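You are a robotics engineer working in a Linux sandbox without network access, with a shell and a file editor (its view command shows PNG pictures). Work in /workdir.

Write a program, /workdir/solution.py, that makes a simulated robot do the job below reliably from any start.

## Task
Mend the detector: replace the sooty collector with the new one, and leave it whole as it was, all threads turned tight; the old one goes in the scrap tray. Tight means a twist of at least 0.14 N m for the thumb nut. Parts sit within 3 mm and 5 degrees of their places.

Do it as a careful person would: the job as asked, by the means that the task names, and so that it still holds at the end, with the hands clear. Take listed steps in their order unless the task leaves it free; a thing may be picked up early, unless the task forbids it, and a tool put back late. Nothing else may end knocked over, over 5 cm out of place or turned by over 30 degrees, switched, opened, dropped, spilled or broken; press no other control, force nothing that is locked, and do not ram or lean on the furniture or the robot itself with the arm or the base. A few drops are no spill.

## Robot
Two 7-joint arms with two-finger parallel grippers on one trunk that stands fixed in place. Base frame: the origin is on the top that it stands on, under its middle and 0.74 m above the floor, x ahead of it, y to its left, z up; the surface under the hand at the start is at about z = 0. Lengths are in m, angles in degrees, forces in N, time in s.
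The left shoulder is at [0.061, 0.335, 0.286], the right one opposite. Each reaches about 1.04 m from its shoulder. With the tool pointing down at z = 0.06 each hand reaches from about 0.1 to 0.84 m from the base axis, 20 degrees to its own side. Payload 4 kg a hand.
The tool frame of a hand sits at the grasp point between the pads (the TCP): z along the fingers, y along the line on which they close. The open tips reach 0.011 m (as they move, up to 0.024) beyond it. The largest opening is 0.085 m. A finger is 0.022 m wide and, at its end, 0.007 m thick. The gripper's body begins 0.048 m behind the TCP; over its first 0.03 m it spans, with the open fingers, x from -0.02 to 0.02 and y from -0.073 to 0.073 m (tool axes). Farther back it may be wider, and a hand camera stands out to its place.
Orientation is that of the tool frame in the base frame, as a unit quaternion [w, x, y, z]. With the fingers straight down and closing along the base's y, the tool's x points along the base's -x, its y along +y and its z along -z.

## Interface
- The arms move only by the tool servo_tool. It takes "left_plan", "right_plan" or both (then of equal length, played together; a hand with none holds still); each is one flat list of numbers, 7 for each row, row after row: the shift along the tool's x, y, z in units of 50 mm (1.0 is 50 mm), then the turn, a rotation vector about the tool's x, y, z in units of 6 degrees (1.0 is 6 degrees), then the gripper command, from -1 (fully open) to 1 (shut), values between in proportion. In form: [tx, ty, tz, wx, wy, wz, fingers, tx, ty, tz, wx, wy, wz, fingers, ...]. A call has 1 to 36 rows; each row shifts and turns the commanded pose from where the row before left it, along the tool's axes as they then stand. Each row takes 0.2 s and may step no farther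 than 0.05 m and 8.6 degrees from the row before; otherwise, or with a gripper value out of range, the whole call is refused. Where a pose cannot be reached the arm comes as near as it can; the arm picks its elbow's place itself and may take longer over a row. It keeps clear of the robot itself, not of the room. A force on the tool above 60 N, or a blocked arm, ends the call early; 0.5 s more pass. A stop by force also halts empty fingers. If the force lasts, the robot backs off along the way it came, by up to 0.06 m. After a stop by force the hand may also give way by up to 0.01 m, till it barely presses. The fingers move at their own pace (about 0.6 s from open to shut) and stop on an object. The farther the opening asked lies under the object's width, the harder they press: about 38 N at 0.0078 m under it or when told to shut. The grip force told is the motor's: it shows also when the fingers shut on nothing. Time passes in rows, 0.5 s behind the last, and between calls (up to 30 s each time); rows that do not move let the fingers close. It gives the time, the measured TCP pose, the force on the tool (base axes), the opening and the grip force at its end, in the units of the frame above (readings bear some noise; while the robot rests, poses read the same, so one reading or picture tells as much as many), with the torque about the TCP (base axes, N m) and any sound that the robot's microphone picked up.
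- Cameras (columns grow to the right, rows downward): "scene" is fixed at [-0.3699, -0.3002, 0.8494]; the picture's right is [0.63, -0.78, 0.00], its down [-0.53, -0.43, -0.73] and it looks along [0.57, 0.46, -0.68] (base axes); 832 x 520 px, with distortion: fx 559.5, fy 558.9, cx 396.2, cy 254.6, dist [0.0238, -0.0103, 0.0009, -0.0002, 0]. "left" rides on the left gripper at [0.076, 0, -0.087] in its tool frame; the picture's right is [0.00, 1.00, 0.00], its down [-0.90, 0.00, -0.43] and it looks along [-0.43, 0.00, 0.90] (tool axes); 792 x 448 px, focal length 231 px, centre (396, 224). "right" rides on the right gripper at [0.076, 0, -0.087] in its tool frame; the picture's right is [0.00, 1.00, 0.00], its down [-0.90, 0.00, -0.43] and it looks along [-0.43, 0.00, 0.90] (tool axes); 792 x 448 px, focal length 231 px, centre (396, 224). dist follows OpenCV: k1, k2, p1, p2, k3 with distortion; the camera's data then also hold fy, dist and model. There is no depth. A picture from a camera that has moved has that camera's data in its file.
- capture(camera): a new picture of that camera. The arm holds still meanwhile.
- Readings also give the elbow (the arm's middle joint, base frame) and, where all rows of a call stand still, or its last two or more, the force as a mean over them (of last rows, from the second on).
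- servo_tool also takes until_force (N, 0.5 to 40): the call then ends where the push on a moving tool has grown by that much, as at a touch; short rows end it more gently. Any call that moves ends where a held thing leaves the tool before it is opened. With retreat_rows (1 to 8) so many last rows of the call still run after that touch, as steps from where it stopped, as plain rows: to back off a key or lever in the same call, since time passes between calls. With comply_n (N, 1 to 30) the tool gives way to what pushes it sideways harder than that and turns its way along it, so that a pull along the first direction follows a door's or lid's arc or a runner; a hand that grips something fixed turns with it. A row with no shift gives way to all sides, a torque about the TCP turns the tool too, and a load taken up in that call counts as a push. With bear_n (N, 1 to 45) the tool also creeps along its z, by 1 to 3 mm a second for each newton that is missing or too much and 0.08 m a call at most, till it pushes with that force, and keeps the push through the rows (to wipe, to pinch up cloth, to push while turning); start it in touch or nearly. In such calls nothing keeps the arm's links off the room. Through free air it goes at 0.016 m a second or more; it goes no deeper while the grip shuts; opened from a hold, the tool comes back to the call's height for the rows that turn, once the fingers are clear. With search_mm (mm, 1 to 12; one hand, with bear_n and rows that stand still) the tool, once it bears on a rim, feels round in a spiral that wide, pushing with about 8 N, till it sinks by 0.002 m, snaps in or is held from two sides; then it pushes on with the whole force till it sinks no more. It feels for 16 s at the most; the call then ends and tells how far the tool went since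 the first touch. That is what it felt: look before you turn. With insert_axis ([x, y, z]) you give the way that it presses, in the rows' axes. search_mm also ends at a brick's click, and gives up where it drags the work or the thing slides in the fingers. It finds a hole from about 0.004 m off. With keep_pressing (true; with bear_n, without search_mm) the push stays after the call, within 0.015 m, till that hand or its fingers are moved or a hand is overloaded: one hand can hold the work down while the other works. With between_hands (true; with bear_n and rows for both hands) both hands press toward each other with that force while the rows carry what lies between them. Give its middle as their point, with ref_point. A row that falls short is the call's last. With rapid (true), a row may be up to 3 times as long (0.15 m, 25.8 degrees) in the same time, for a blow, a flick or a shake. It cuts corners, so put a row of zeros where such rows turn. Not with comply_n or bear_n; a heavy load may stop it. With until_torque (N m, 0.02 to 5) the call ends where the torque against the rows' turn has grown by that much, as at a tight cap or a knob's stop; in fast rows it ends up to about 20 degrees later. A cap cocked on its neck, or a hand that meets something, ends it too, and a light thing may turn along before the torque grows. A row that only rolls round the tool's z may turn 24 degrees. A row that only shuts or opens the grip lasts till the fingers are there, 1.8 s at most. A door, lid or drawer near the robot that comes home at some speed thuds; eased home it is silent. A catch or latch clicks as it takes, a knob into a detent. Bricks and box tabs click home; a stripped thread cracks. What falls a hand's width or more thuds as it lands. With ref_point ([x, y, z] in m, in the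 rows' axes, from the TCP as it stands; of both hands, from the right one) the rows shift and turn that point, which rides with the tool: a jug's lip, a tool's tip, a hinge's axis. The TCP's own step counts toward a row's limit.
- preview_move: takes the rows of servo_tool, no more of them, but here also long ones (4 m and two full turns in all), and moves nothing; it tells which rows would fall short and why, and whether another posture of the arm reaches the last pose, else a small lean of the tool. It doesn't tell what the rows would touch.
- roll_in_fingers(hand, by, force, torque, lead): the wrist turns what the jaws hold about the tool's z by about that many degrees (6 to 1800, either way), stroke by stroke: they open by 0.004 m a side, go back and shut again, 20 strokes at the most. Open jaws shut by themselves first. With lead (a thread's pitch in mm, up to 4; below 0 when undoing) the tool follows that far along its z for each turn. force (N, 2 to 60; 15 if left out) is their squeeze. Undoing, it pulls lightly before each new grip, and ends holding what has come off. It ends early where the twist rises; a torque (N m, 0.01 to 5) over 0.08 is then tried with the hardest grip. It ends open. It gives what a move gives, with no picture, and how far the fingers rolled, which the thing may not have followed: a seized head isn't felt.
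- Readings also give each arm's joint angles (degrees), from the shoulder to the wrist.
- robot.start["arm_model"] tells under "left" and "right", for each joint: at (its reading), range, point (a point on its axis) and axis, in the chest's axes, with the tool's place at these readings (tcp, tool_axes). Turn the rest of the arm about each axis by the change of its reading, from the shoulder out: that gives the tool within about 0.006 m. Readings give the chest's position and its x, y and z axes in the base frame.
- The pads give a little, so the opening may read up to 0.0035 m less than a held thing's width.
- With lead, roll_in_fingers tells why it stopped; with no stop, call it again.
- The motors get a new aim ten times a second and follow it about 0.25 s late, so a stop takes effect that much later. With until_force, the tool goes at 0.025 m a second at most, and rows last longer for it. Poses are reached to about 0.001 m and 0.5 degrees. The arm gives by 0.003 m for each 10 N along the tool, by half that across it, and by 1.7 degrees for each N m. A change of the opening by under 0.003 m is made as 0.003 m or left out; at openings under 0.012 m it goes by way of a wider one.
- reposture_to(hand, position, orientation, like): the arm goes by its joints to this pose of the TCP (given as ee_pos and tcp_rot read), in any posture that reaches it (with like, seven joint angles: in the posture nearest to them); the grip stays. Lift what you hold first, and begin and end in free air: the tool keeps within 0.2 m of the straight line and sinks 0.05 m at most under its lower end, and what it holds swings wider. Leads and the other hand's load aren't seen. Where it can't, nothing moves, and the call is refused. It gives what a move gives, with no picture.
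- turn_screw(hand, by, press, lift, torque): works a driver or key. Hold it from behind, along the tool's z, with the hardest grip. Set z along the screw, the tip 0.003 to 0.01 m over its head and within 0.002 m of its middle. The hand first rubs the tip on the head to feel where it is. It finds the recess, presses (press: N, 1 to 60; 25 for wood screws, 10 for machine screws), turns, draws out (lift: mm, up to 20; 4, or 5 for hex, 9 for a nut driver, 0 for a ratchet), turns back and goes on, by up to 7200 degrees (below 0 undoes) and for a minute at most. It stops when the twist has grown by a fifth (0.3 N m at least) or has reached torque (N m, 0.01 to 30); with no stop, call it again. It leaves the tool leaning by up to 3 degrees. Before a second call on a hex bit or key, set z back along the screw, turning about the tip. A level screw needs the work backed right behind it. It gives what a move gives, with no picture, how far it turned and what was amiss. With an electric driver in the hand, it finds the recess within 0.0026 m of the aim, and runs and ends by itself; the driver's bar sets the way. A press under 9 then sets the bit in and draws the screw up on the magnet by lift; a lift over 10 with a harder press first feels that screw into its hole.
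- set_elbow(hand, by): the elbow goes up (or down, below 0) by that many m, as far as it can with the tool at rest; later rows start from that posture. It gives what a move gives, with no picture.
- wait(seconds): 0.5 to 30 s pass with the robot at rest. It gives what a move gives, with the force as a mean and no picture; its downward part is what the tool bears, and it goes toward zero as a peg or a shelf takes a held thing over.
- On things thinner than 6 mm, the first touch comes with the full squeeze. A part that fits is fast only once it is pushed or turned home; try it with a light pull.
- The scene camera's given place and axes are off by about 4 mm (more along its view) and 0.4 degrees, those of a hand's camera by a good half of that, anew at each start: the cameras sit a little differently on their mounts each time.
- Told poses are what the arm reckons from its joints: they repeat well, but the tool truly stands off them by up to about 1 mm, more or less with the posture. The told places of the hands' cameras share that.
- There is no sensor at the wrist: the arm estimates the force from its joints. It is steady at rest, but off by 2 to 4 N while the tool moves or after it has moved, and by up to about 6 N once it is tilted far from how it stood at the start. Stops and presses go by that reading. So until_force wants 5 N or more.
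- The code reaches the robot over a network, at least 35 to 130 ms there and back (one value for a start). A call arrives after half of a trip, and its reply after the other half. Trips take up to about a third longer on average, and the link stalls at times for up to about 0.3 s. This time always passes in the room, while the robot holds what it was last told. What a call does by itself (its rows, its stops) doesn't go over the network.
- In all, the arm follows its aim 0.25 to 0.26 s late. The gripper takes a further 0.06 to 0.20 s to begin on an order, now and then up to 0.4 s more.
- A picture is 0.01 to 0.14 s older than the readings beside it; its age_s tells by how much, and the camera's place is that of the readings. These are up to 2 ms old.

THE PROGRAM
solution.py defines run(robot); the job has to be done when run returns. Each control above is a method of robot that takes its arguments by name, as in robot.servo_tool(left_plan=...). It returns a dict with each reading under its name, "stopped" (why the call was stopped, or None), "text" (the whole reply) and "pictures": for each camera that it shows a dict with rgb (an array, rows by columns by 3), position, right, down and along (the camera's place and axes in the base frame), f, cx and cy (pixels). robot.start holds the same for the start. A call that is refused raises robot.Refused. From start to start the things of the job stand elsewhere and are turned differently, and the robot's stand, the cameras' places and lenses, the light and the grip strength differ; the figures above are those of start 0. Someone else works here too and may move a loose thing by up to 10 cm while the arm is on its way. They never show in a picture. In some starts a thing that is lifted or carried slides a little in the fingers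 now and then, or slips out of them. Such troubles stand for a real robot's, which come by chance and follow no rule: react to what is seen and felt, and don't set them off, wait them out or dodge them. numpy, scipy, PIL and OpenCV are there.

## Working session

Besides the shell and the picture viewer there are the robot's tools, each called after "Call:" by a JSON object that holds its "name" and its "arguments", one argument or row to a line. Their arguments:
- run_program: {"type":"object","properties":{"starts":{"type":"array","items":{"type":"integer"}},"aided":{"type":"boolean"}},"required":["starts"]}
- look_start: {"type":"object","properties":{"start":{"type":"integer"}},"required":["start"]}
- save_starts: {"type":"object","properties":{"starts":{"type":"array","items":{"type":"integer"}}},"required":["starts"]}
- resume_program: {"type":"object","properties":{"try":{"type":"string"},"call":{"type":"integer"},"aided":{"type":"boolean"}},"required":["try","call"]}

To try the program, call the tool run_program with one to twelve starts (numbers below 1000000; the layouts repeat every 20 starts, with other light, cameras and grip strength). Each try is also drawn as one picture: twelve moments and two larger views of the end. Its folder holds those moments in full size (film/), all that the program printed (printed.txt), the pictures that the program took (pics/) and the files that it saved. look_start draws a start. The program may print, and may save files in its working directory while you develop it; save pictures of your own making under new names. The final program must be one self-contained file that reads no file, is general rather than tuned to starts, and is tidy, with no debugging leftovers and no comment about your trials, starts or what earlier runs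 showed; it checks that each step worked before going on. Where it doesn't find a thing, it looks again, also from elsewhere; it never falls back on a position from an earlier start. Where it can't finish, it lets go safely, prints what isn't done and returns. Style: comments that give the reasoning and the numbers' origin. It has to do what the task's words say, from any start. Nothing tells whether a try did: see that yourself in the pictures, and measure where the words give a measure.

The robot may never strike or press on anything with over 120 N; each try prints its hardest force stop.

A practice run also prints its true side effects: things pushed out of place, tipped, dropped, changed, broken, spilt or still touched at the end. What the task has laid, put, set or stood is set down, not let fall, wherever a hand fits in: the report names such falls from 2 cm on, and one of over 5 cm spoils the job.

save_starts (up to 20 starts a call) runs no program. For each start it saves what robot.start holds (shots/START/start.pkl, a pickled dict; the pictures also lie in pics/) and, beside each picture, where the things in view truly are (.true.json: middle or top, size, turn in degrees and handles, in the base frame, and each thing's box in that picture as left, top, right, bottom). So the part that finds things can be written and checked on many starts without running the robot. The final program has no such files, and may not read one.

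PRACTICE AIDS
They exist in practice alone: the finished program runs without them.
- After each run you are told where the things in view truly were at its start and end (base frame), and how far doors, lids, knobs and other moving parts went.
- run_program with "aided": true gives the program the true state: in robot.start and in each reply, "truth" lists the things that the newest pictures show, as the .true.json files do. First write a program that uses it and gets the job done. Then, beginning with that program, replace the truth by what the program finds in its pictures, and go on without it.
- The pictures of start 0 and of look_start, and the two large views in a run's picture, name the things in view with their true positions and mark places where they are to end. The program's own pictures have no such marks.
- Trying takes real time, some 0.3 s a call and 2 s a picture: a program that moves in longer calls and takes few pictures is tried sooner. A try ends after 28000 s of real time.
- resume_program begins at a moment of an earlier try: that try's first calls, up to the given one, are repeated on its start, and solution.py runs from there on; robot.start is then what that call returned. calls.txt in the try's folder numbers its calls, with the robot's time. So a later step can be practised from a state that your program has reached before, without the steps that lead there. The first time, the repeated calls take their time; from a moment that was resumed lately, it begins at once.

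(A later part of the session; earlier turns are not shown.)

```bash
cd /workdir; cat src/c_vision.py
```

```text
# ------------------------------------------------------------------------------------------------
# Seeing. There is no depth, but the parts' shapes and the heights of what they rest on are known,
# so their edges are drawn into the picture for each place in question and compared with it.
# ------------------------------------------------------------------------------------------------

DARK = 0.4                      # the black gripper is less bright than this, with the table as 1
GRAIN = 0.015                   # the slope a pixel, on that scale, up to which an edge may be grain
EDGE, BORE, FLAT = range(3)     # along a line of a part, a picture shows: an edge, a dark hole, no edge


class Patch:
    """A level grid of points around a centre; rows run along y, columns along x."""

    def __init__(self, centre, half, step):
        self.step = step
        n = int(np.ceil(half / step))
        self.origin = np.array(centre[:2], float) - n * step
        line = np.arange(2 * n + 1) * step
        self.xy = np.stack(np.meshgrid(line, line), axis=-1) + self.origin

    def at(self, z):
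        return np.dstack([self.xy, np.full(self.xy.shape[:2], z)])

    def spots(self, *heights):
        return np.vstack([self.at(z).reshape(-1, 3) for z in heights])

    def lookup(self, grid, points):
        """The values of a grid over this patch at the nearest cells to these points."""
        cell = np.clip(np.rint((points[..., :2] - self.origin) / self.step), 0, len(grid) - 1).astype(int)
        return grid[cell[..., 1], cell[..., 0]]

    def disc(self, radius):
        size = 2 * int(round(radius / self.step)) + 1
        return cv2.getStructuringElement(cv2.MORPH_ELLIPSE, (size, size))


class View:
    """A picture of the hand camera, taken with the TCP at `tcp`. `mount`, one array shared by all
    views, is how the camera truly sits against its told place: a shift and a rotation vector in the
    camera's axes, and a level shift in the base's."""

    def __init__(self, picture, tcp, mount, table_colour=None):
        rgb = picture["rgb"].astype(np.float32)
        # The grey table fills most of the upper half of a picture, so it sets white and exposure.
        self.table_colour = np.median(rgb[:220], axis=(0, 1)) if table_colour is None else table_colour
        self.rgb = rgb / self.table_colour.astype(np.float32)
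        r, g, b = np.moveaxis(self.rgb, 2, 0)
        self.channels = {"grey": (r + g + b) / 3, "brass": (r + g) / 2 - b, "red": r - g, "warm": (r + g - b) / 2}
        grey = cv2.GaussianBlur(self.channels["grey"], (0, 0), 1.2)
        slope = np.hypot(cv2.Sobel(grey, cv2.CV_32F, 1, 0), cv2.Sobel(grey, cv2.CV_32F, 0, 1)) / 8
        tint = cv2.GaussianBlur(np.hypot(self.channels["brass"], self.channels["red"]), (0, 0), 1.5)
        # Shadows and sheen change the table by under 2 % a pixel.
        self.channels["plain"] = np.float32((slope < 0.02 * np.maximum(grey, 0.7)) & (tint < 0.15))
        self.told = np.array(picture["position"], float)
        axes = np.array([picture["right"], picture["down"], picture["along"]]).T
        self.axes = Rotation.from_matrix(axes).as_matrix()
        self.focal, self.centre = picture["f"], np.array([picture["cx"], picture["cy"]])
        self.tcp, self.mount = tcp, mount

    @property
    def eye(self):
        return self.told + self.axes @ self.mount[:3] + [*self.mount[6:], 0.0]

    def project(self, points):
        q = (points - self.eye) @ (self.axes @ Rotation.from_rotvec(self.mount[3:6]).as_matrix())
        return q[..., :2] / np.maximum(q[..., 2:], 1e-3) * self.focal + self.centre

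    def sample(self, channel, points):
        """A channel at a 2-D array of points; NaN where they lie outside the picture."""
        uv = self.project(points).astype(np.float32)
        return cv2.remap(self.channels[channel], uv[..., 0], uv[..., 1], cv2.INTER_CUBIC,
                         borderMode=cv2.BORDER_CONSTANT, borderValue=np.nan)

    def shows(self, points):
        """Whether these points fall in the picture and above the wedge that the gripper fills in it."""
        offsets = self.project(points) - self.centre
        wedge = 15 + 0.5 * np.maximum(np.abs(offsets[..., 0]) - 110, 0)
        return (np.abs(offsets) < self.centre).all(axis=-1) & (offsets[..., 1] < wedge)

    def pixel(self, point):
        """The width of a pixel at this point."""
        return float(np.linalg.norm(point - self.eye)) / self.focal

    @cached_property
    def yellow(self):
        """1 on and right beside brass. Even in shade, its green tops its blue by a fifth of the table's grey."""
        return cv2.dilate(np.float32(self.rgb[..., 1] - self.rgb[..., 2] > 0.2), np.ones((3, 3)))

    @cached_property
    def detail(self):
        """1 on rims, glints and other fine detail; 0 where there are only grain and soft shadows."""
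        root = np.sqrt(self.channels["grey"])
        fine = np.abs(cv2.GaussianBlur(root, (0, 0), 0.8) - cv2.GaussianBlur(root, (0, 0), 1.6))
        fine = cv2.GaussianBlur(fine, (0, 0), 1.0)
        return np.float32(np.clip((fine - 1.5 * np.median(fine[:220])) / 0.005, 0, 1))

    @cached_property
    def edges(self):
        """Four numbers a pixel: the direction across an edge with its angle doubled, so that it is
        the same whichever side is brighter, and the plain direction toward the brighter side."""
        smooth = cv2.GaussianBlur(np.sqrt(self.rgb), (0, 0), 0.6)     # the root lifts dark parts
        dx, dy = (cv2.Sobel(smooth, cv2.CV_32F, *order) / 8 for order in ((1, 0), (0, 1)))
        doubled = np.dstack([(dx * dx - dy * dy).mean(axis=2), (2 * dx * dy).mean(axis=2)])
        slope = np.linalg.norm(doubled, axis=2, keepdims=True) ** 0.5
        # Against the steepest slope nearby only an edge's crest counts in full, and grain hardly at all.
        scale = cv2.dilate(slope, np.ones((3, 3)))[..., None] + GRAIN
        return np.float32(np.dstack([unit(doubled) * slope, dx.mean(axis=2), dy.mean(axis=2)]) / scale)


def outline(kind, place, eye):
    """What shows of a round part from the eye: points counted from its foot, their tangents and
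    their roles. A circle's tangents run anticlockwise as seen from the eye."""
    axes = turn(*place[3:])
    eye = axes.T @ (eye - place[:3])
    lines = []

    def circle(radius, h, role):
        out = heading(np.linspace(0, 360, 8 + int(radius / 0.0007), endpoint=False))
        lines.append((radius * out + h * UP, np.cross(UP, out) * np.sign(eye[2] - h), np.full(len(out), role)))

    (bore, _), (rim, _) = kind.rims
    circle(bore, kind.height, BORE)
    circle(kind.foot_bore, 0.0, BORE)
    if rim - bore > 0.006:
        circle(bore + 0.003, kind.height, FLAT)      # where a nut on its head would show its collar
    for radius, low, high in kind.sections:
        circle(radius, low, EDGE)
        circle(radius, high, EDGE)
        if np.linalg.norm(unit(eye)[:2]) > 0.35:     # its sides, unless it is seen end on
            along = np.outer(np.arange(low + 0.002, high, 0.003), UP)
            for side in np.outer((-radius, radius), unit(np.cross(UP, eye))):
                lines.append((side + along, np.tile(UP, (len(along), 1)), np.full(len(along), EDGE)))
    points, tangents, roles = (np.concatenate(column) for column in zip(*lines))
    rays = points[:, None] + np.geomspace(0.001, 0.06, 14)[:, None] * unit(eye - points)[:, None]
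    out, h = np.hypot(rays[..., 0], rays[..., 1]), rays[..., 2]
    shown = ~np.any([(out < r - 0.0002) & (h > low) & (h < high) for r, low, high in kind.sections], axis=(0, 2))
    return points[shown] @ axes.T, tangents[shown] @ axes.T, roles[shown]


def island(view, outlines):
    """For outlines of much the same shape, in pixels: 1 where the picture is full of detail inside
    and has none 7 pixels outside."""
    ways, centres = heading(np.arange(0, 360, 15.0))[:, :2], outlines.mean(axis=1, keepdims=True)
    extent = ((outlines - centres)[len(outlines) // 2] @ ways.T).max(axis=0)

    def detail(margin, *shares):
        hull = ((extent + margin) / np.maximum(ways @ ways.T, 1e-6)).min(axis=1, keepdims=True) * ways
        uv = np.float32(centres + np.vstack([share * hull for share in shares]))
        return cv2.remap(view.detail, uv[..., 0], uv[..., 1], cv2.INTER_LINEAR).mean(axis=1)

    return (detail(0, 0.3, 0.65) * (1 - detail(7, 1.0))) ** 2


def match(view, kind, spots, yaw, tilt):
    """For each of these spots, which lie close together: how well a part resting there would match,
    from 0 (as by chance) to 1 (sharp edges all along its outline, and its bore dark)."""
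    middle = spots.mean(axis=0)
    place = kind.resting(middle, yaw, tilt)
    points, tangents, roles = outline(kind, place, view.eye)
    points = points + place[:3]
    across = unit(view.project(points + 0.001 * tangents) - view.project(points))[:, ::-1] * [-1, 1]
    doubled = np.c_[across[:, 0] ** 2 - across[:, 1] ** 2, 2 * across.prod(axis=1)]
    wanted = np.c_[doubled * (1.0 * (roles == EDGE) - (roles == FLAT))[:, None], across * (roles == BORE)[:, None]]
    uv = np.float32(view.project(points + (spots - middle)[:, None]))
    found = cv2.remap(view.edges, uv[..., 0], uv[..., 1], cv2.INTER_LINEAR)
    scores = found.reshape(len(spots), -1) @ wanted.ravel() / np.sum(roles != FLAT)
    if kind.polished:               # it mirrors the table, so its edges are faint; clutter makes islands of 0.15
        scores += 0.4 * (island(view, uv) - 0.15)
    if kind.channel == "warm":      # brass: at least half of its lines have to run through yellow
        scores *= np.minimum(2 * cv2.remap(view.yellow, uv[..., 0], uv[..., 1], cv2.INTER_LINEAR).mean(axis=1), 1)
    return scores


def best_places(views, kind, spots, attitudes, count=1):
    """The (score, place) that match all the views best, at least 0.015 apart."""
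    tiles = np.unique(np.floor((spots - spots.min(axis=0)) / 0.05), axis=0, return_inverse=True)[1].ravel()
    scores = np.zeros((len(spots), len(attitudes)))
    for tile in np.unique(tiles):
        for column, attitude in enumerate(attitudes):
            scores[tiles == tile, column] = np.mean(
                [match(view, kind, spots[tiles == tile], *attitude) for view in views], axis=0)
    found = []
    for _ in range(count):
        row, column = np.unravel_index(scores.argmax(), scores.shape)
        found.append((float(scores[row, column]), kind.resting(spots[row], *attitudes[column])))
        scores[np.linalg.norm(spots - spots[row], axis=1) < 0.015] = -1
    return found


def find_rectangle(mask, patch, size):
    """Where a rectangle is best filled by the mask and clear of it all round: (score, point, yaw)."""
    border = 0.012
    local = Patch((0, 0), np.hypot(*size) / 2 + 2 * border, patch.step).xy
    best = (-1.0, None, None)
    for yaw in np.arange(0, 180, 4.0):
        outside = (np.abs(local @ turn(yaw)[:2, :2]) - size / 2).max(axis=-1)
        inner, outer = outside < 0, (outside > border / 2) & (outside < 1.5 * border)
        kernel = (inner / inner.sum() - outer / outer.sum()).astype(np.float32)
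        score = cv2.filter2D(mask.astype(np.float32), -1, kernel, borderType=cv2.BORDER_CONSTANT)
        cell = np.unravel_index(score.argmax(), score.shape)
        if score[cell] > best[0]:
            best = (float(score[cell]), patch.xy[cell], yaw)
    return best


def tinted(view, patch, z, channel, sign):
    """1 where the plane at height z is strongly coloured (blue plate, red tray), else 0;
    a half where the black gripper or the picture's border hides it."""
    points = patch.at(z)
    grey, tint = (np.nan_to_num(view.sample(name, points)) for name in ("grey", channel))
    return np.where(sign * tint > 0.6 * grey + 0.05, 1.0, np.where(grey < DARK, 0.5, 0.0))


def locate(views, kind, spots, count=1):
    """The likeliest (score, place) of a part that rests on one of these spots in any of its ways."""
    low, high = spots.min(axis=0), spots.max(axis=0)
    if kind is not PLATE:
        # From afar the rims are 8 pixels in radius, and 10 degrees move them by little over one.
        step = 20.0 if (high - low)[:2].max() > 0.1 else 10.0
        attitudes = [(yaw, tilt) for tilt in kind.tilts for yaw in (np.arange(0, 360, step) if tilt % 180 else [0.0])]
        return best_places(views, kind, spots, attitudes, count)
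    patch, found = Patch((low + high) / 2, (high - low)[:2].max() / 2 + 0.09, 0.003), []
    for z in np.unique(spots[:, 2]):
        blue = np.mean([tinted(view, patch, z + PLATE.height, "brass", -1) for view in views], axis=0)
        score, point, yaw = find_rectangle(blue, patch, PLATE_SIZE)
        found.append((0.7 * score, np.array([*point, z, yaw, 0.0])))     # on the scale of the other scores
    return [max(found, key=lambda entry: entry[0])]


def top_edges(kind, view, place):
    """The edges by which an upright part is measured: points, outward normals and signs."""
    top = place[2] + kind.height
    if kind.rims:
        normals = heading(np.arange(0, 360, 7.5))
        points = [raised(place[:3], top) + radius * normals for radius, sign in kind.rims if sign]
        signs = np.repeat([sign for _, sign in kind.rims if sign], len(normals))
        return np.vstack(points), np.tile(normals, (len(points), 1)), signs
    points, normals = [], []
    for quarter, count in enumerate((10, 24, 10, 24)):
        normal, along = heading(place[3] + 90.0 * quarter), heading(place[3] + 90.0 * quarter + 90)
        out, length = np.roll(PLATE_SIZE, quarter) / 2
        middle = place[:3] + out * normal
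        # The plate's sides are blue too: where one faces the camera, blue ends at its lower edge.
        middle[2] = place[2] if normal @ (view.eye - middle) > 0 else top
        points.append(middle + np.linspace(-0.9, 0.9, count)[:, None] * length * along)
        normals.append(np.tile(normal, (count, 1)))
    return np.vstack(points), np.vstack(normals), np.ones(68)


class Edges:
    """The picture's edges next to those of a part's top, looked for within `reach` across them."""

    def __init__(self, view, kind, place, reach):
        self.view, self.kind = view, kind
        points, normals, self.signs = top_edges(kind, view, place)
        step, margin = 0.0001, 8
        offsets = np.arange(-round(reach / step) - margin, round(reach / step) + margin + 1) * step
        profiles = view.sample(kind.channel, points[:, None] + offsets[:, None] * normals[:, None])
        slopes = np.nan_to_num(ndimage.gaussian_filter1d(profiles, 3, axis=1, order=1, mode="nearest"))
        slopes = (slopes * self.signs[:, None])[:, margin:-margin]
        best = slopes.argmax(axis=1)
        found = points + offsets[best + margin, None] * normals
        self.pixels = view.project(found)
        self.across = unit(view.project(found + step * np.cross(UP, normals)) - self.pixels)[:, ::-1] * [1, -1]
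        self.outward = np.sign(((view.project(found + step * normals) - self.pixels) * self.across).sum(axis=1))
        # An edge counts in full from 8 % of the table's brightness a pixel; grain makes about 2 %.
        contrast = slopes.max(axis=1) / step * view.pixel(points[0])
        self.weights = np.clip(contrast / 0.08, 0, 1) * ((best > 0) & (best < slopes.shape[1] - 1))

    def misses(self, place, bloom):
        """In pixels. Blur makes bright faces look wider all round, by `bloom` pixels."""
        drawn = self.view.project(top_edges(self.kind, self.view, place)[0])
        return ((drawn - self.pixels) * self.across).sum(axis=1) - bloom * self.signs * self.outward

    def residuals(self, place, bloom):
        """Damped beyond a third of a pixel, so that stray edges pull no harder than good ones."""
        misses = self.misses(place, bloom)
        return self.weights * misses / np.sqrt(1 + np.abs(misses) / 0.3)

    def agreement(self, place, bloom):
        return float(np.mean(self.weights * (np.abs(self.misses(place, bloom)) < 0.7)))


def on_rims(view, kind, place):
    """The place within 0.002 at which a round part's rims show best. Contrast counts only up to a
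    point, so that a faint whole circle beats a glint on the chamfer beside it."""
    points, normals, signs = top_edges(kind, view, place)
    shifts, across = Patch((0, 0), 0.002, 0.0002).spots(0.0), 0.6 * view.pixel(points[0]) * normals
    outer, inner = (view.sample(kind.channel, points + shifts[:, None] + side * across) for side in (1, -1))
    contrast = np.nan_to_num(outer - inner) * signs
    return np.r_[place[:3] + shifts[(contrast / (np.abs(contrast) + 0.1)).mean(axis=1).argmax()], place[3:]]


def fit(views, kind, place):
    """Refine an upright part's place on the edges of its top; also gives the share that agree.
    One view can't tell height from distance, so the height is set free only with several."""
    start = np.array([*(on_rims(views[-1], kind, place) if kind.rims else place)[:4], 0.0])
    doubt = np.array([0.02, 0.02, 0.001 if len(views) > 1 else 0.00001, 20.0, 0.3])
    x = start
    for reach in (0.001, 0.001) if kind.rims else (0.006, 0.003, 0.0012):
        edges = [Edges(view, kind, x, reach) for view in views]
        x = least_squares(lambda v: np.concatenate([e.residuals(v, v[4]) for e in edges] + [(v - start) / doubt]),
                          x, x_scale=doubt).x
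    return np.r_[x[:4], 0.0], float(np.mean([e.agreement(x, x[4]) for e in edges]))


def stray(view, kind, believed, lowest):
    """How far from its believed place an upright part shows, if it may be up to 0.012 higher or
    `lowest` lower. The camera looks at a slant, so a change of height shows as two thirds as much."""
    if kind is PLATE:
        place, agree = fit([view], kind, believed)
        return apart(place, believed) if agree > 0.5 else np.inf
    top = believed[2] + kind.height
    spots = Patch(believed, 0.004, 0.001).spots(*(top - 0.001 + np.arange(-lowest, 0.012, 0.002)))
    ray = best_places([view], kind.lid, spots, [(0.0, 0.0)])[0][1][:3] + kind.height * UP - view.eye
    # The point at the believed height that lies in the same line of sight.
    guess = np.r_[(view.eye + ray * (top - view.eye[2]) / ray[2])[:2], believed[2:]]
    return apart(fit([view], kind, guess)[0], believed)


def calibrate(views, centre, yaw):
    """Fit the camera's mount together with the places of both nuts and the chimney.

    Turning the hand about the vertical shows the mount's sideways error; the studs' known
    distance gives the scale and with it the camera's height. Returns the three points and the
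    share of edges that agree.
    """
    kinds, mount = (NUT, NUT, CHIMNEY), views[0].mount
    # The camera rides on the hand, so what doesn't turn of its told distance from the TCP is an error.
    terms = np.vstack([np.c_[view.axes, -np.eye(3, 2)] for view in views])
    mount[6:] = np.linalg.lstsq(terms, np.ravel([view.told - view.tcp for view in views]), rcond=None)[0][3:]
    points = [centre + side * STUD_OFFSET * heading(yaw)[:2] for side in (-1, 1, 0)]
    # Each picture alone first, as the raw mount may be off by more than an edge search reaches.
    edges = []
    for view in views:
        for kind, point in zip(kinds, points):
            spots = Patch(point, 0.012, 0.001).spots(kind.seat + kind.height - 0.001)
            guess = best_places([view], kind.lid, spots, [(0.0, 0.0)])[0][1]
            edges.append(Edges(view, kind, fit([view], kind, guess)[0], 0.0012))

    def places(x):
        mount[:6] = x[:6]
        return [np.array([*x[6 + 2 * i:8 + 2 * i], kind.seat, 0]) for i, kind in enumerate(kinds)] * len(views)

    def residuals(x):
        span = np.linalg.norm(x[6:8] - x[8:10]) - 2 * STUD_OFFSET
        priors = np.r_[x[:3] / 0.004, x[3:6] / 0.005, span / 0.00005, x[12] / 0.3]
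        return np.concatenate([e.residuals(place, x[12]) for e, place in zip(edges, places(x))] + [priors])

    x = least_squares(residuals, np.r_[mount[:6], np.ravel(points), 0], x_scale=np.r_[np.full(12, 0.001), 0.3]).x
    agree = np.mean([e.agreement(place, x[12]) for e, place in zip(edges, places(x))])
    return x[6:12].reshape(3, 2), float(agree)


def bare_table(view, patch, seed):
    """Where the picture shows plain grey table that hangs together with the cells in `seed`."""
    plain = np.uint8(np.nan_to_num(view.sample("plain", patch.at(0.0))) > 0.5)
    # Opening cuts the narrow necks through which the table would leak into other pale faces.
    _, labels = cv2.connectedComponents(cv2.morphologyEx(plain, cv2.MORPH_OPEN, patch.disc(0.010)))
    return np.isin(labels, np.unique(labels[seed])) & (labels > 0)


def vanished(view, kind, place):
    """Whether the picture shows plain table, and not the gripper, where an upright part's top should be."""
    points = top_edges(kind, view, place)[0][None]
    return np.mean((view.sample("plain", points) > 0.5) & (view.sample("grey", points) > DARK)) > 0.9
```

```bash
cd /workdir; cat src/d_hand.py src/e_bench.py
```

```text
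# ------------------------------------------------------------------------------------------------
# The hand. A pose is (x, y, z, yaw, pitch): fingers down, leaned by pitch about the line on which
# they close, then turned by yaw about the vertical. Yaw is not wrapped, as the wrist winds up.
# ------------------------------------------------------------------------------------------------

SHUT = 1.0
TIPS = 0.024          # how far the fingertips reach beyond the TCP when they are nearly shut
PAD = 0.011           # half a finger's width
CAMERA = np.array([0.076, 0.0, -0.087])     # its place in the hand's frame
TOUCH = 6.0           # N; the force estimate wanders by 2 to 4 N while the arm moves
STROKE = 23.5         # degrees a row; a plain roll may have 24


def orientation(pose):
    return turn(pose[3], 180 + pose[4])


def yaws(start=0.0, step=15.0):
    """Yaws in steps from one, over all that the wrist might reach."""
    return wrap(start) + np.arange(-360, 361, step)


def between(start, end, step, degrees):
    """Evenly spaced poses from start (left out) to end."""
    count = max(np.linalg.norm((end - start)[:3]) / step, np.linalg.norm((end - start)[3:]) / degrees, 1)
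    return list(np.linspace(start, end, int(np.ceil(count)) + 1)[1:])


def box_points(low, high, spacing=0.008):
    """Points all over the faces of a box."""
    lines = [np.linspace(a, b, int(np.ceil((b - a) / spacing)) + 1) for a, b in zip(low, high)]
    points = np.stack(np.meshgrid(*lines), axis=-1).reshape(-1, 3)
    return points[(np.isclose(points, low) | np.isclose(points, high)).any(axis=1)]


def hand_points(opening):
    """The hand's surface in its own frame, by the robot's data sheet and a little generous."""
    half = opening / 2
    wrist = [0.047 * heading(np.arange(0, 360, 15.0)) - z * UP for z in np.arange(0.078, 0.3, 0.025)]
    pad = box_points((-PAD, half, -0.018), (PAD, half + 0.008, TIPS))
    return np.vstack([pad, pad * [1, -1, 1],
                      box_points((-0.02, -half - 0.031, -0.048), (0.02, half + 0.031, -0.018)),   # links
                      box_points((-0.02, -0.073, -0.09), (0.02, 0.073, -0.048)),                  # body
                      box_points((0.04, -0.047, -0.125), (0.095, 0.047, -0.078), 0.012),          # camera
                      *wrist])


class Hand:
    def __init__(self, robot, side):
        self.robot, self.side = robot, side
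        self.shoulder = np.array([0.061, 0.335 if side == "left" else -0.335, 0.286])
        model = robot.start["arm_model"][side]
        # The arms mirror each other: the last joint counts with the yaw on one, against it on the other.
        self.joint_sense = -np.sign(np.dot(model["axis"][6], model["tool_axes"][2]))
        self.mount = np.zeros(8)
        self.table_colour = None
        self.fingers = -1.0
        self.holding = False
        self.wrist_offset = None
        self.read(robot.start)

    def read(self, reply):
        w, x, y, z = reply[self.side + "_tcp_rot"]
        self.axes = Rotation.from_quat([x, y, z, w]).as_matrix()
        yaw = np.degrees(np.arctan2(-self.axes[0, 1], self.axes[1, 1]))
        pitch = np.degrees(np.arctan2(self.axes[2, 0], -self.axes[2, 2]))
        self.pose = np.r_[reply[self.side + "_ee_pos"], yaw, pitch]
        # The last joint tells which of the yaws a full turn apart this is.
        joint = self.joint_sense * reply[self.side + "_joint angles"][6]
        if self.wrist_offset is not None:
            self.pose[3] += 360 * round((joint - self.wrist_turn(self.pose)) / 360)
        self.wrist_offset = joint - self.pose[3] + self.swing(self.pose)
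        self.opening = reply[self.side + "_opening"]
        self.stopped = reply.get("stopped")

    def look(self):
        self.read(self.robot.wait(seconds=0.5))     # the arm creeps on for a moment after a move
        picture = self.robot.capture(camera=self.side)["pictures"][self.side]
        view = View(picture, self.pose[:3], self.mount, self.table_colour)
        self.table_colour = view.table_colour
        return view

    def row(self, shift=(0, 0, 0), degrees=(0, 0, 0)):
        return [float(v) for v in (*np.divide(shift, 0.05), *np.divide(degrees, 6.0), self.fingers)]

    def roll(self, degrees, rate):
        count = int(abs(degrees) / (rate + 1e-9)) + 1
        return [self.row(degrees=(0, 0, degrees / count))] * count

    def rows_through(self, poses):
        position, axes, rows = self.pose[:3], self.axes, []
        for pose in poses:
            goal = orientation(pose)
            rows.append(self.row(axes.T @ (pose[:3] - position),
                                 Rotation.from_matrix(axes.T @ goal).as_rotvec(degrees=True)))
            position, axes = pose[:3], goal
        return rows

    def play(self, rows, **options):
        """Run the rows; True if the robot ended them early."""
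        for first in range(0, len(rows), 36):
            plan = [value for row in rows[first:first + 36] for value in row]
            self.read(self.robot.servo_tool(**{self.side + "_plan": plan}, **options))
            if self.holding and (self.opening < 0.005 or "left the tool" in (self.stopped or "")):
                self.holding = False
                raise Lost
            if self.stopped:
                return True
        return False

    def move(self, *corners):
        """Through free air, resting for a row at each corner so that it isn't cut. A load goes at
        0.1 m a second, so that it would fall on the spot rather than roll away."""
        poses, step = [self.pose], 0.02 if self.holding else 0.04
        for corner in corners:
            if len(poses) == 1 or not np.allclose(corner, poses[-1]):
                poses += between(poses[-1], corner, step, 7.5) + [corner]
        if self.play(self.rows_through(poses[1:])):
            raise Failure(f"the arm was stopped on its way: {self.stopped}")

    def feel(self, z, force=TOUCH, step=0.003, over=None):
        """Straight up or down to z, above the pose `over`; True if it met something before."""
        goal = raised(self.pose if over is None else over, z)
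        return self.play(self.rows_through(between(self.pose, goal, step, 7.5)), until_force=force)

    def set_opening(self, opening):
        """Shut with the full force for None, else go to that opening."""
        self.holding = False
        fingers = SHUT if opening is None else 1 - 2 * opening / 0.085
        if fingers != self.fingers:
            self.fingers = fingers
            self.play([self.row()])

    def twist(self, degrees, rate=STROKE, **options):
        """Shut the fingers and roll the wrist, above 0 the way that tightens; returns how far."""
        start, self.fingers, self.holding = self.pose[3], SHUT, True
        self.play([self.row()] + self.roll(degrees, rate), **options)
        return start - self.pose[3]

    def wind_back(self, pose, opening):
        """Open the fingers and roll back to a pose. They are centred on it only afterwards, as
        the pose that is read in or right after a grip is a strained one."""
        self.set_opening(opening)
        if self.play(self.roll(self.pose[3] - pose[3], STROKE)):
            raise Failure(f"the wrist was stopped: {self.stopped}")
        self.move(pose)

    def can_follow(self, corners):
        """Whether the robot itself finds the whole way in reach and clear of its own body."""
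        poses = [self.pose]
        for corner in corners:
            poses += between(poses[-1], corner, 0.08, 35.0)
        plan = [value for row in self.rows_through(poses[1:]) for value in row]
        try:
            return "fall short" not in self.robot.preview_move(**{self.side + "_plan": plan})["text"]
        except self.robot.Refused:
            return False

    def swing(self, pose):
        return np.degrees(np.arctan2(pose[1] - self.shoulder[1], pose[0] - self.shoulder[0]))

    def wrist_turn(self, pose):
        """The last joint's angle to expect at a pose: it makes up for the arm's swing as well."""
        return self.wrist_offset + pose[3] - self.swing(pose)

    def may_reach(self, pose):
        """A quick guess before the robot is asked. The wrist, 0.31 behind the TCP, can't come nearer
        to the shoulder than 0.243 (the elbow's limit) nor go farther than 0.73."""
        wrist = pose[:3] - 0.31 * orientation(pose)[:, 2]
        return 0.255 < np.linalg.norm(wrist - self.shoulder) < 0.68 and abs(self.wrist_turn(pose)) < 155


# ------------------------------------------------------------------------------------------------
# The bench: what stands where, as a map of heights that the hand has to stay above.
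# ------------------------------------------------------------------------------------------------

@dataclass(eq=False)
class Part:
    kind: Kind
    name: str
    place: np.ndarray          # where it was last seen or set down
    seated: bool = True        # in its place on the detector
    seat_yaw: float = 0.0      # the yaw that it had there
    tried: list = field(default_factory=list)      # where it has been sought since it was last held

    @property
    def spot(self):
        return self.kind.spot(self.place)

    @property
    def top(self):
        return self.place[2] + self.kind.span(self.place[4])[1]


class Clearance:
    """How far a set of points stays from everything in a map of heights."""

    MARGINS = (0.002, 0.004, 0.007, 0.010, 0.015, 0.022)

    def __init__(self, patch, heights):
        self.patch = patch
        grown = [cv2.dilate(heights, patch.disc(margin)) for margin in self.MARGINS]
        # No margin is kept from the table and the tray's floor, since parts are set down on them.
        self.maps = np.dstack([np.where(g > TRAY_FLOOR + 0.001, g + margin, -0.001)
                               for g, margin in zip(grown, self.MARGINS)])

    def of(self, points, pose):
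        """The widest margin that these points of the hand's frame keep at a pose; 0 if none."""
        placed = points @ orientation(pose).T + pose[:3]
        kept = (self.patch.lookup(self.maps, placed) < placed[:, 2:]).all(axis=0)
        return max([0.0] + [margin for margin, ok in zip(self.MARGINS, kept) if ok])


class Bench:
    def __init__(self, centre, yaw):
        self.patch = Patch((0.15, 0.0), 0.5, 0.002)
        self.centre, self.yaw = centre, yaw        # the detector's axis and the line of its studs
        self.tray = None                           # (point, yaw)
        self.parts = []
        self.bare = np.zeros(self.patch.xy.shape[:2], bool)
        self.unknown = np.zeros(self.bare.shape, np.float32)

    @property
    def studs(self):
        return [self.centre + side * STUD_OFFSET * heading(self.yaw)[:2] for side in (-1, 1)]

    def distance(self, centre, size=(0, 0), yaw=0.0):
        """From each cell to a rectangle, or to a point."""
        local = (self.patch.xy - centre[:2]) @ turn(yaw)[:2, :2]
        return np.linalg.norm(np.maximum(np.abs(local) - np.divide(size, 2), 0), axis=-1)

    def distance_to(self, part):
        kind, (yaw, tilt) = part.kind, part.place[3:]
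        if kind is PLATE:
            return self.distance(part.place, PLATE_SIZE, yaw)
        if tilt > 80 and tilt < 110:
            return self.distance(part.spot, (kind.height, 2 * kind.radius), yaw)
        return np.maximum(self.distance(part.spot) - kind.radius, 0)

    def in_tray(self):
        return self.distance(self.tray[0], TRAY_SIZE - 0.012, self.tray[1]) == 0

    def known_heights(self, without=()):
        heights = np.zeros(self.bare.shape, np.float32)

        def add(height, distance, radius=0.0):
            covered = distance <= radius + self.patch.step / 2
            heights[covered] = np.maximum(heights[covered], height)

        # The robot: the post's foot, plate and mast, and the feet of both arms.
        add(0.07, self.distance((0.005, 0)), 0.05)
        add(0.10, self.distance((-0.02, 0), (0.19, 0.06)))
        add(0.60, self.distance((-0.045, 0), (0.10, 0)), 0.018)
        for side in (-1, 1):
            add(0.60, self.distance((0.061, side * 0.335)), 0.048)
        # The detector: block, ears, gas pipes (taken to be on both sides), socket and studs.
        add(BLOCK_TOP, self.distance(self.centre, BLOCK_SIZE, self.yaw))
        add(0.010, self.distance(self.centre, (0.184, 0.022), self.yaw))
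        add(0.022, self.distance(self.centre, (0.060, 0.100), self.yaw))
        add(0.056, self.distance(self.centre), 0.022)
        for stud in self.studs:
            add(0.099, self.distance(stud), 0.004)
        if self.tray:
            add(TRAY_RIM, self.distance(self.tray[0], TRAY_SIZE, self.tray[1]))
            heights[self.in_tray()] = TRAY_FLOOR
        for part in self.parts:
            if part not in without:
                add(part.top, self.distance_to(part))
        return heights

    def height_under(self, part, point):
        """The top of what stands at a point, leaving out the part itself."""
        return float(self.known_heights((part,))[self.distance(point) < 0.008].max())

    def heights(self, without=()):
        return np.maximum(self.known_heights(without), self.unknown)

    def hidden(self, points, eye, heights):
        """Which of these points lie in or behind something, as seen from the eye."""
        sights = (points + share * (eye - points) for share in np.arange(0, 0.75, 0.015))
        return np.any([self.patch.lookup(heights, sight) > sight[..., 2] for sight in sights], axis=0)

    def map_table(self, view):
        """Find the bare table. Whatever else is large and not a known thing counts as a wall that
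        leans back like the leaflet, which stands 0.265 high and 20 degrees off the vertical."""
        known = self.known_heights()
        around = self.distance(self.centre, (0.184, 0.064), self.yaw)
        self.bare = bare_table(view, self.patch, (around > 0.01) & (around < 0.03)) & (known == 0)
        explained = self.hidden(self.patch.at(0.0), view.eye, known)
        explained = cv2.dilate(np.uint8(explained), self.patch.disc(0.008)) > 0
        walls = cv2.morphologyEx(np.uint8(~self.bare & ~explained), cv2.MORPH_OPEN, self.patch.disc(0.03))
        # A small part and a shadow can make a blot of 0.07 together; a wall is over 0.12 each way.
        _, labels, stats, _ = cv2.connectedComponentsWithStats(walls)
        walls[stats[labels, cv2.CC_STAT_AREA] < (0.12 / self.patch.step) ** 2] = 0
        depth = cv2.distanceTransform(walls, cv2.DIST_L2, 5) * self.patch.step
        self.unknown = np.minimum(depth * np.tan(np.radians(72)), 0.275).astype(np.float32)

    def room(self, load):
        """For each cell, how far the free table reaches around it."""
        room = cv2.distanceTransform(np.uint8(self.bare), cv2.DIST_L2, 5) * self.patch.step
        room = np.minimum(room, self.distance(self.tray[0], TRAY_SIZE, self.tray[1]) - 0.01)
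        for part in self.parts:
            if not part.seated and part is not load:
                # The open fingers and their links need 0.025 beside a part to take it again.
                room = np.minimum(room, self.distance_to(part) - 0.02)
        return room

    def seats(self, part):
        """The points over which a part belongs, the studs or the detector's axis, if they are free."""
        rivals = [p for p in self.parts if p.seated and p is not part and p.kind.seat == part.kind.seat]
        return [seat for seat in (self.studs if part.kind is NUT else [self.centre])
                if all(apart(seat, p.place) > 0.01 for p in rivals)]

    def footings(self, part, point, within, step):
        """The spots near a point on which a lost part may rest: on the table, in the tray, on the
        block or the plate, or anywhere along the way down to its seat."""
        others = [p for p in self.parts if p is not part]
        heights = self.known_heights((part,))
        levels = np.float32([TRAY_FLOOR, BLOCK_TOP] + [p.top for p in others if p.kind is PLATE])
        floor, needs = heights * np.isin(heights, levels), 0.6 * part.kind.radius
        # Ears, pipes and the tray's rim are drawn too large to rule a spot out.
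        free = cv2.dilate(heights, self.patch.disc(needs)) < np.maximum(floor, TRAY_RIM) + 0.001
        free &= self.unknown < 0.05
        for other in others:
            free &= (self.distance_to(other) > needs) | (other.kind is PLATE)
        spots = Patch(point, within, step).spots(0.0)
        spots[:, 2] = self.patch.lookup(floor, spots)
        found = [spots[self.patch.lookup(free, spots)]]
        for seat in self.seats(part):
            if apart(seat, point) < within:
                top = max(self.height_under(part, seat), part.kind.seat)
                found.append(Patch(seat, 0.005, step).spots(*np.arange(part.kind.seat, top + 0.002, 0.003)))
        return np.vstack(found)

    def worth_matching(self, part, view):
        """The footings of a part on which a picture would show it, and doesn't show bare table."""
        spots = self.footings(part, view.eye, 0.3, 0.002)
        middles = spots + part.kind.height / 2 * UP
        # The line of sight is followed from where it leaves the part, which may sit around another.
        hidden = self.hidden(middles + part.kind.radius * unit(view.eye - middles), view.eye, self.heights((part,)))
        bare = self.patch.lookup(bare_table(view, self.patch, self.bare), spots) & (spots[:, 2] == 0)
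        return spots[view.shows(middles) & ~bare & ~hidden]

    def concealed(self, part, poses):
        """For each pose of the hand, the share of a part that other things would hide from the camera."""
        eyes = np.array([pose[:3] + orientation(pose) @ CAMERA for pose in poses])
        points = part.spot + part.kind.radius * (UP + heading(np.arange(0, 360, 90.0)))
        return self.hidden(points, eyes[:, None], self.heights((part,))).mean(axis=1)

    def misses(self, part, view):
        """Whether a picture shows bare table where a part was left standing on it."""
        if part.seated or part.place[4] or part.place[2] > TRAY_FLOOR / 2 or apart(part.place, view.eye) > 0.25:
            return False
        top = raised(part.place[:3], part.top)
        return not self.hidden(top, view.eye, self.known_heights((part,))) and vanished(view, part.kind, part.place)
```

```bash
cd /workdir; cat src/f_grasp.py
```

```text
# ------------------------------------------------------------------------------------------------
# Ways to hold a part. One that has fallen over is stood up by taking it with the hand leaning one
# way and setting it down with the hand leaning the other; one on its head takes two such turns.
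# ------------------------------------------------------------------------------------------------

LEANS = np.arange(-48, 67, 6.0)     # beyond these the camera, or the wrist, would meet the table


class Option(NamedTuple):
    """A pose that the hand might go to."""
    cost: float
    pose: np.ndarray
    tilt: float = 0.0      # for a grasp: the tilt at which the part is then to be set down


@lru_cache(maxsize=None)
def hold(kind, tilt, lean, goal, aside=0.0):
    """The deepest hold that keeps the tips off the table both now and with the part turned to the
    tilt `goal`: the TCP from the part's foot, in the hand's yaw, and the length that the pads cover."""

    def lowest_tcp(part_tilt, pitch):
        below, above = kind.span(part_tilt)
        tips = 0.0015 - below if part_tilt % 180 else above - kind.reach
        return tips + TIPS * np.cos(np.radians(pitch)) + PAD * abs(np.sin(np.radians(pitch)))

    axes, axis = turn(0, 180 + lean), turn(0, tilt)[:, 2]
    if goal == tilt:
        # With no turn to make, the pads are centred on the stretch that they may hold, or set `aside`.
        middle = kind.reach / 2 if abs(tilt) == 180 else kind.height - kind.reach / 2
        direction, value = axes[:, 0], axes[:, 0] @ axis * middle + aside
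    else:
        # A part that is only laid on its side may drop the last 0.003, which makes the hold deeper.
        direction, value = turn(0, goal - tilt)[2], lowest_tcp(goal, lean + goal - tilt) - 0.003 * (goal != 0)
    tcp = np.linalg.solve([UP, (0, 1, 0), direction], [lowest_tcp(tilt, lean), 0, value])
    held = (np.outer(np.arange(*kind.sections[-1][1:], 0.0005), axis) - tcp) @ axes
    return tcp, 0.0005 * np.sum((np.abs(held[:, 0]) < PAD) & (held[:, 2] < TIPS))


def grasps(kind, place, pitch):
    """The ways to take a part. Best is one that has it upright with the hand at `pitch`, and at
    the part's own yaw, as the hand then retraces the poses in which it took it off and set it down."""
    options = []
    for sense in (1, -1) if place[4] else (1,):
        tilt = sense * place[4]
        if place[4] % 180:
            turned = yaws(place[3] + 90 * (1 - sense), 360)
        else:
            turned = yaws(place[3], 180 if kind is PLATE else 15)
        # A part that lies against something can be drawn out with the edges of the pads.
        ways = [(sense * lower, 0.0) for lower in kind.tilts if lower < place[4] - 35]
        ways += [(tilt, aside) for aside in (0.0, -0.007, 0.007)]
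        for lean, (goal, aside) in product(LEANS, ways):
            put = lean + goal - tilt
            if LEANS[0] <= put <= LEANS[-1]:
                tcp, covered = hold(kind, tilt, lean, goal, aside)
                if tilt:
                    # Each further turn or move costs 10; a short hold is a weak one.
                    cost = 10 * (goal != 0) + 10 * (goal == tilt) + max(abs(lean), abs(put)) / 30
                    cost += 0.02 / max(covered, 0.001)
                else:
                    cost = abs(lean - pitch) / 10 + 3 * (lean != pitch)
                options += [Option(cost + 8 * (aside != 0) + 0.7 * (abs(wrap(yaw - place[3])) > 1),
                                   np.r_[place[:3] + turn(yaw) @ tcp, yaw, lean], goal)
                            for yaw in turned if covered > 0.0045]
    return options


@dataclass
class Load:
    """A part in the hand."""
    part: Part
    foot: np.ndarray       # the middle of its foot in the hand's frame
    yaw: float             # its yaw less the hand's
    pitch: float           # the hand's pitch at which it stands upright
    tilt: float = 0.0      # at which it is to be set down
    exact: bool = False    # measured on the table and taken straight from above, so fit to be put in

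    def place(self, pose):
        return np.r_[pose[:3] + orientation(pose) @ self.foot, pose[3] + self.yaw, pose[4] - self.pitch]

    def pose(self, spot, yaw):
        """The hand's pose, at this yaw, in which the part rests on a spot."""
        pose = np.r_[self.part.kind.resting(np.array(spot), yaw, self.tilt)[:4], self.pitch + self.tilt]
        pose[:3] -= orientation(pose) @ self.foot
        return pose

    def released(self, pose):
        """Its place once it is let go in this pose."""
        yaw = pose[3] + (self.yaw if self.tilt == 0 else 180 * (self.tilt < 0))
        return self.part.kind.resting(self.part.kind.spot(self.place(pose)), yaw, abs(self.tilt))

    def points(self, slide=0.0):
        """Its surface in the hand's frame, and again slid down the fingers."""
        kind = self.part.kind
        if kind is PLATE:
            surface = box_points((*-PLATE_SIZE / 2, 0.002), (*PLATE_SIZE / 2, kind.height))
        else:
            surface = np.vstack([radius * heading(np.arange(0, 360, 30.0)) + h * UP for radius, low, high in kind.sections
                                 for h in np.linspace(low, high, 4)])
        points = surface @ turn(0, 180 + self.pitch) + self.foot
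        return np.vstack([points, points + slide * UP])
```

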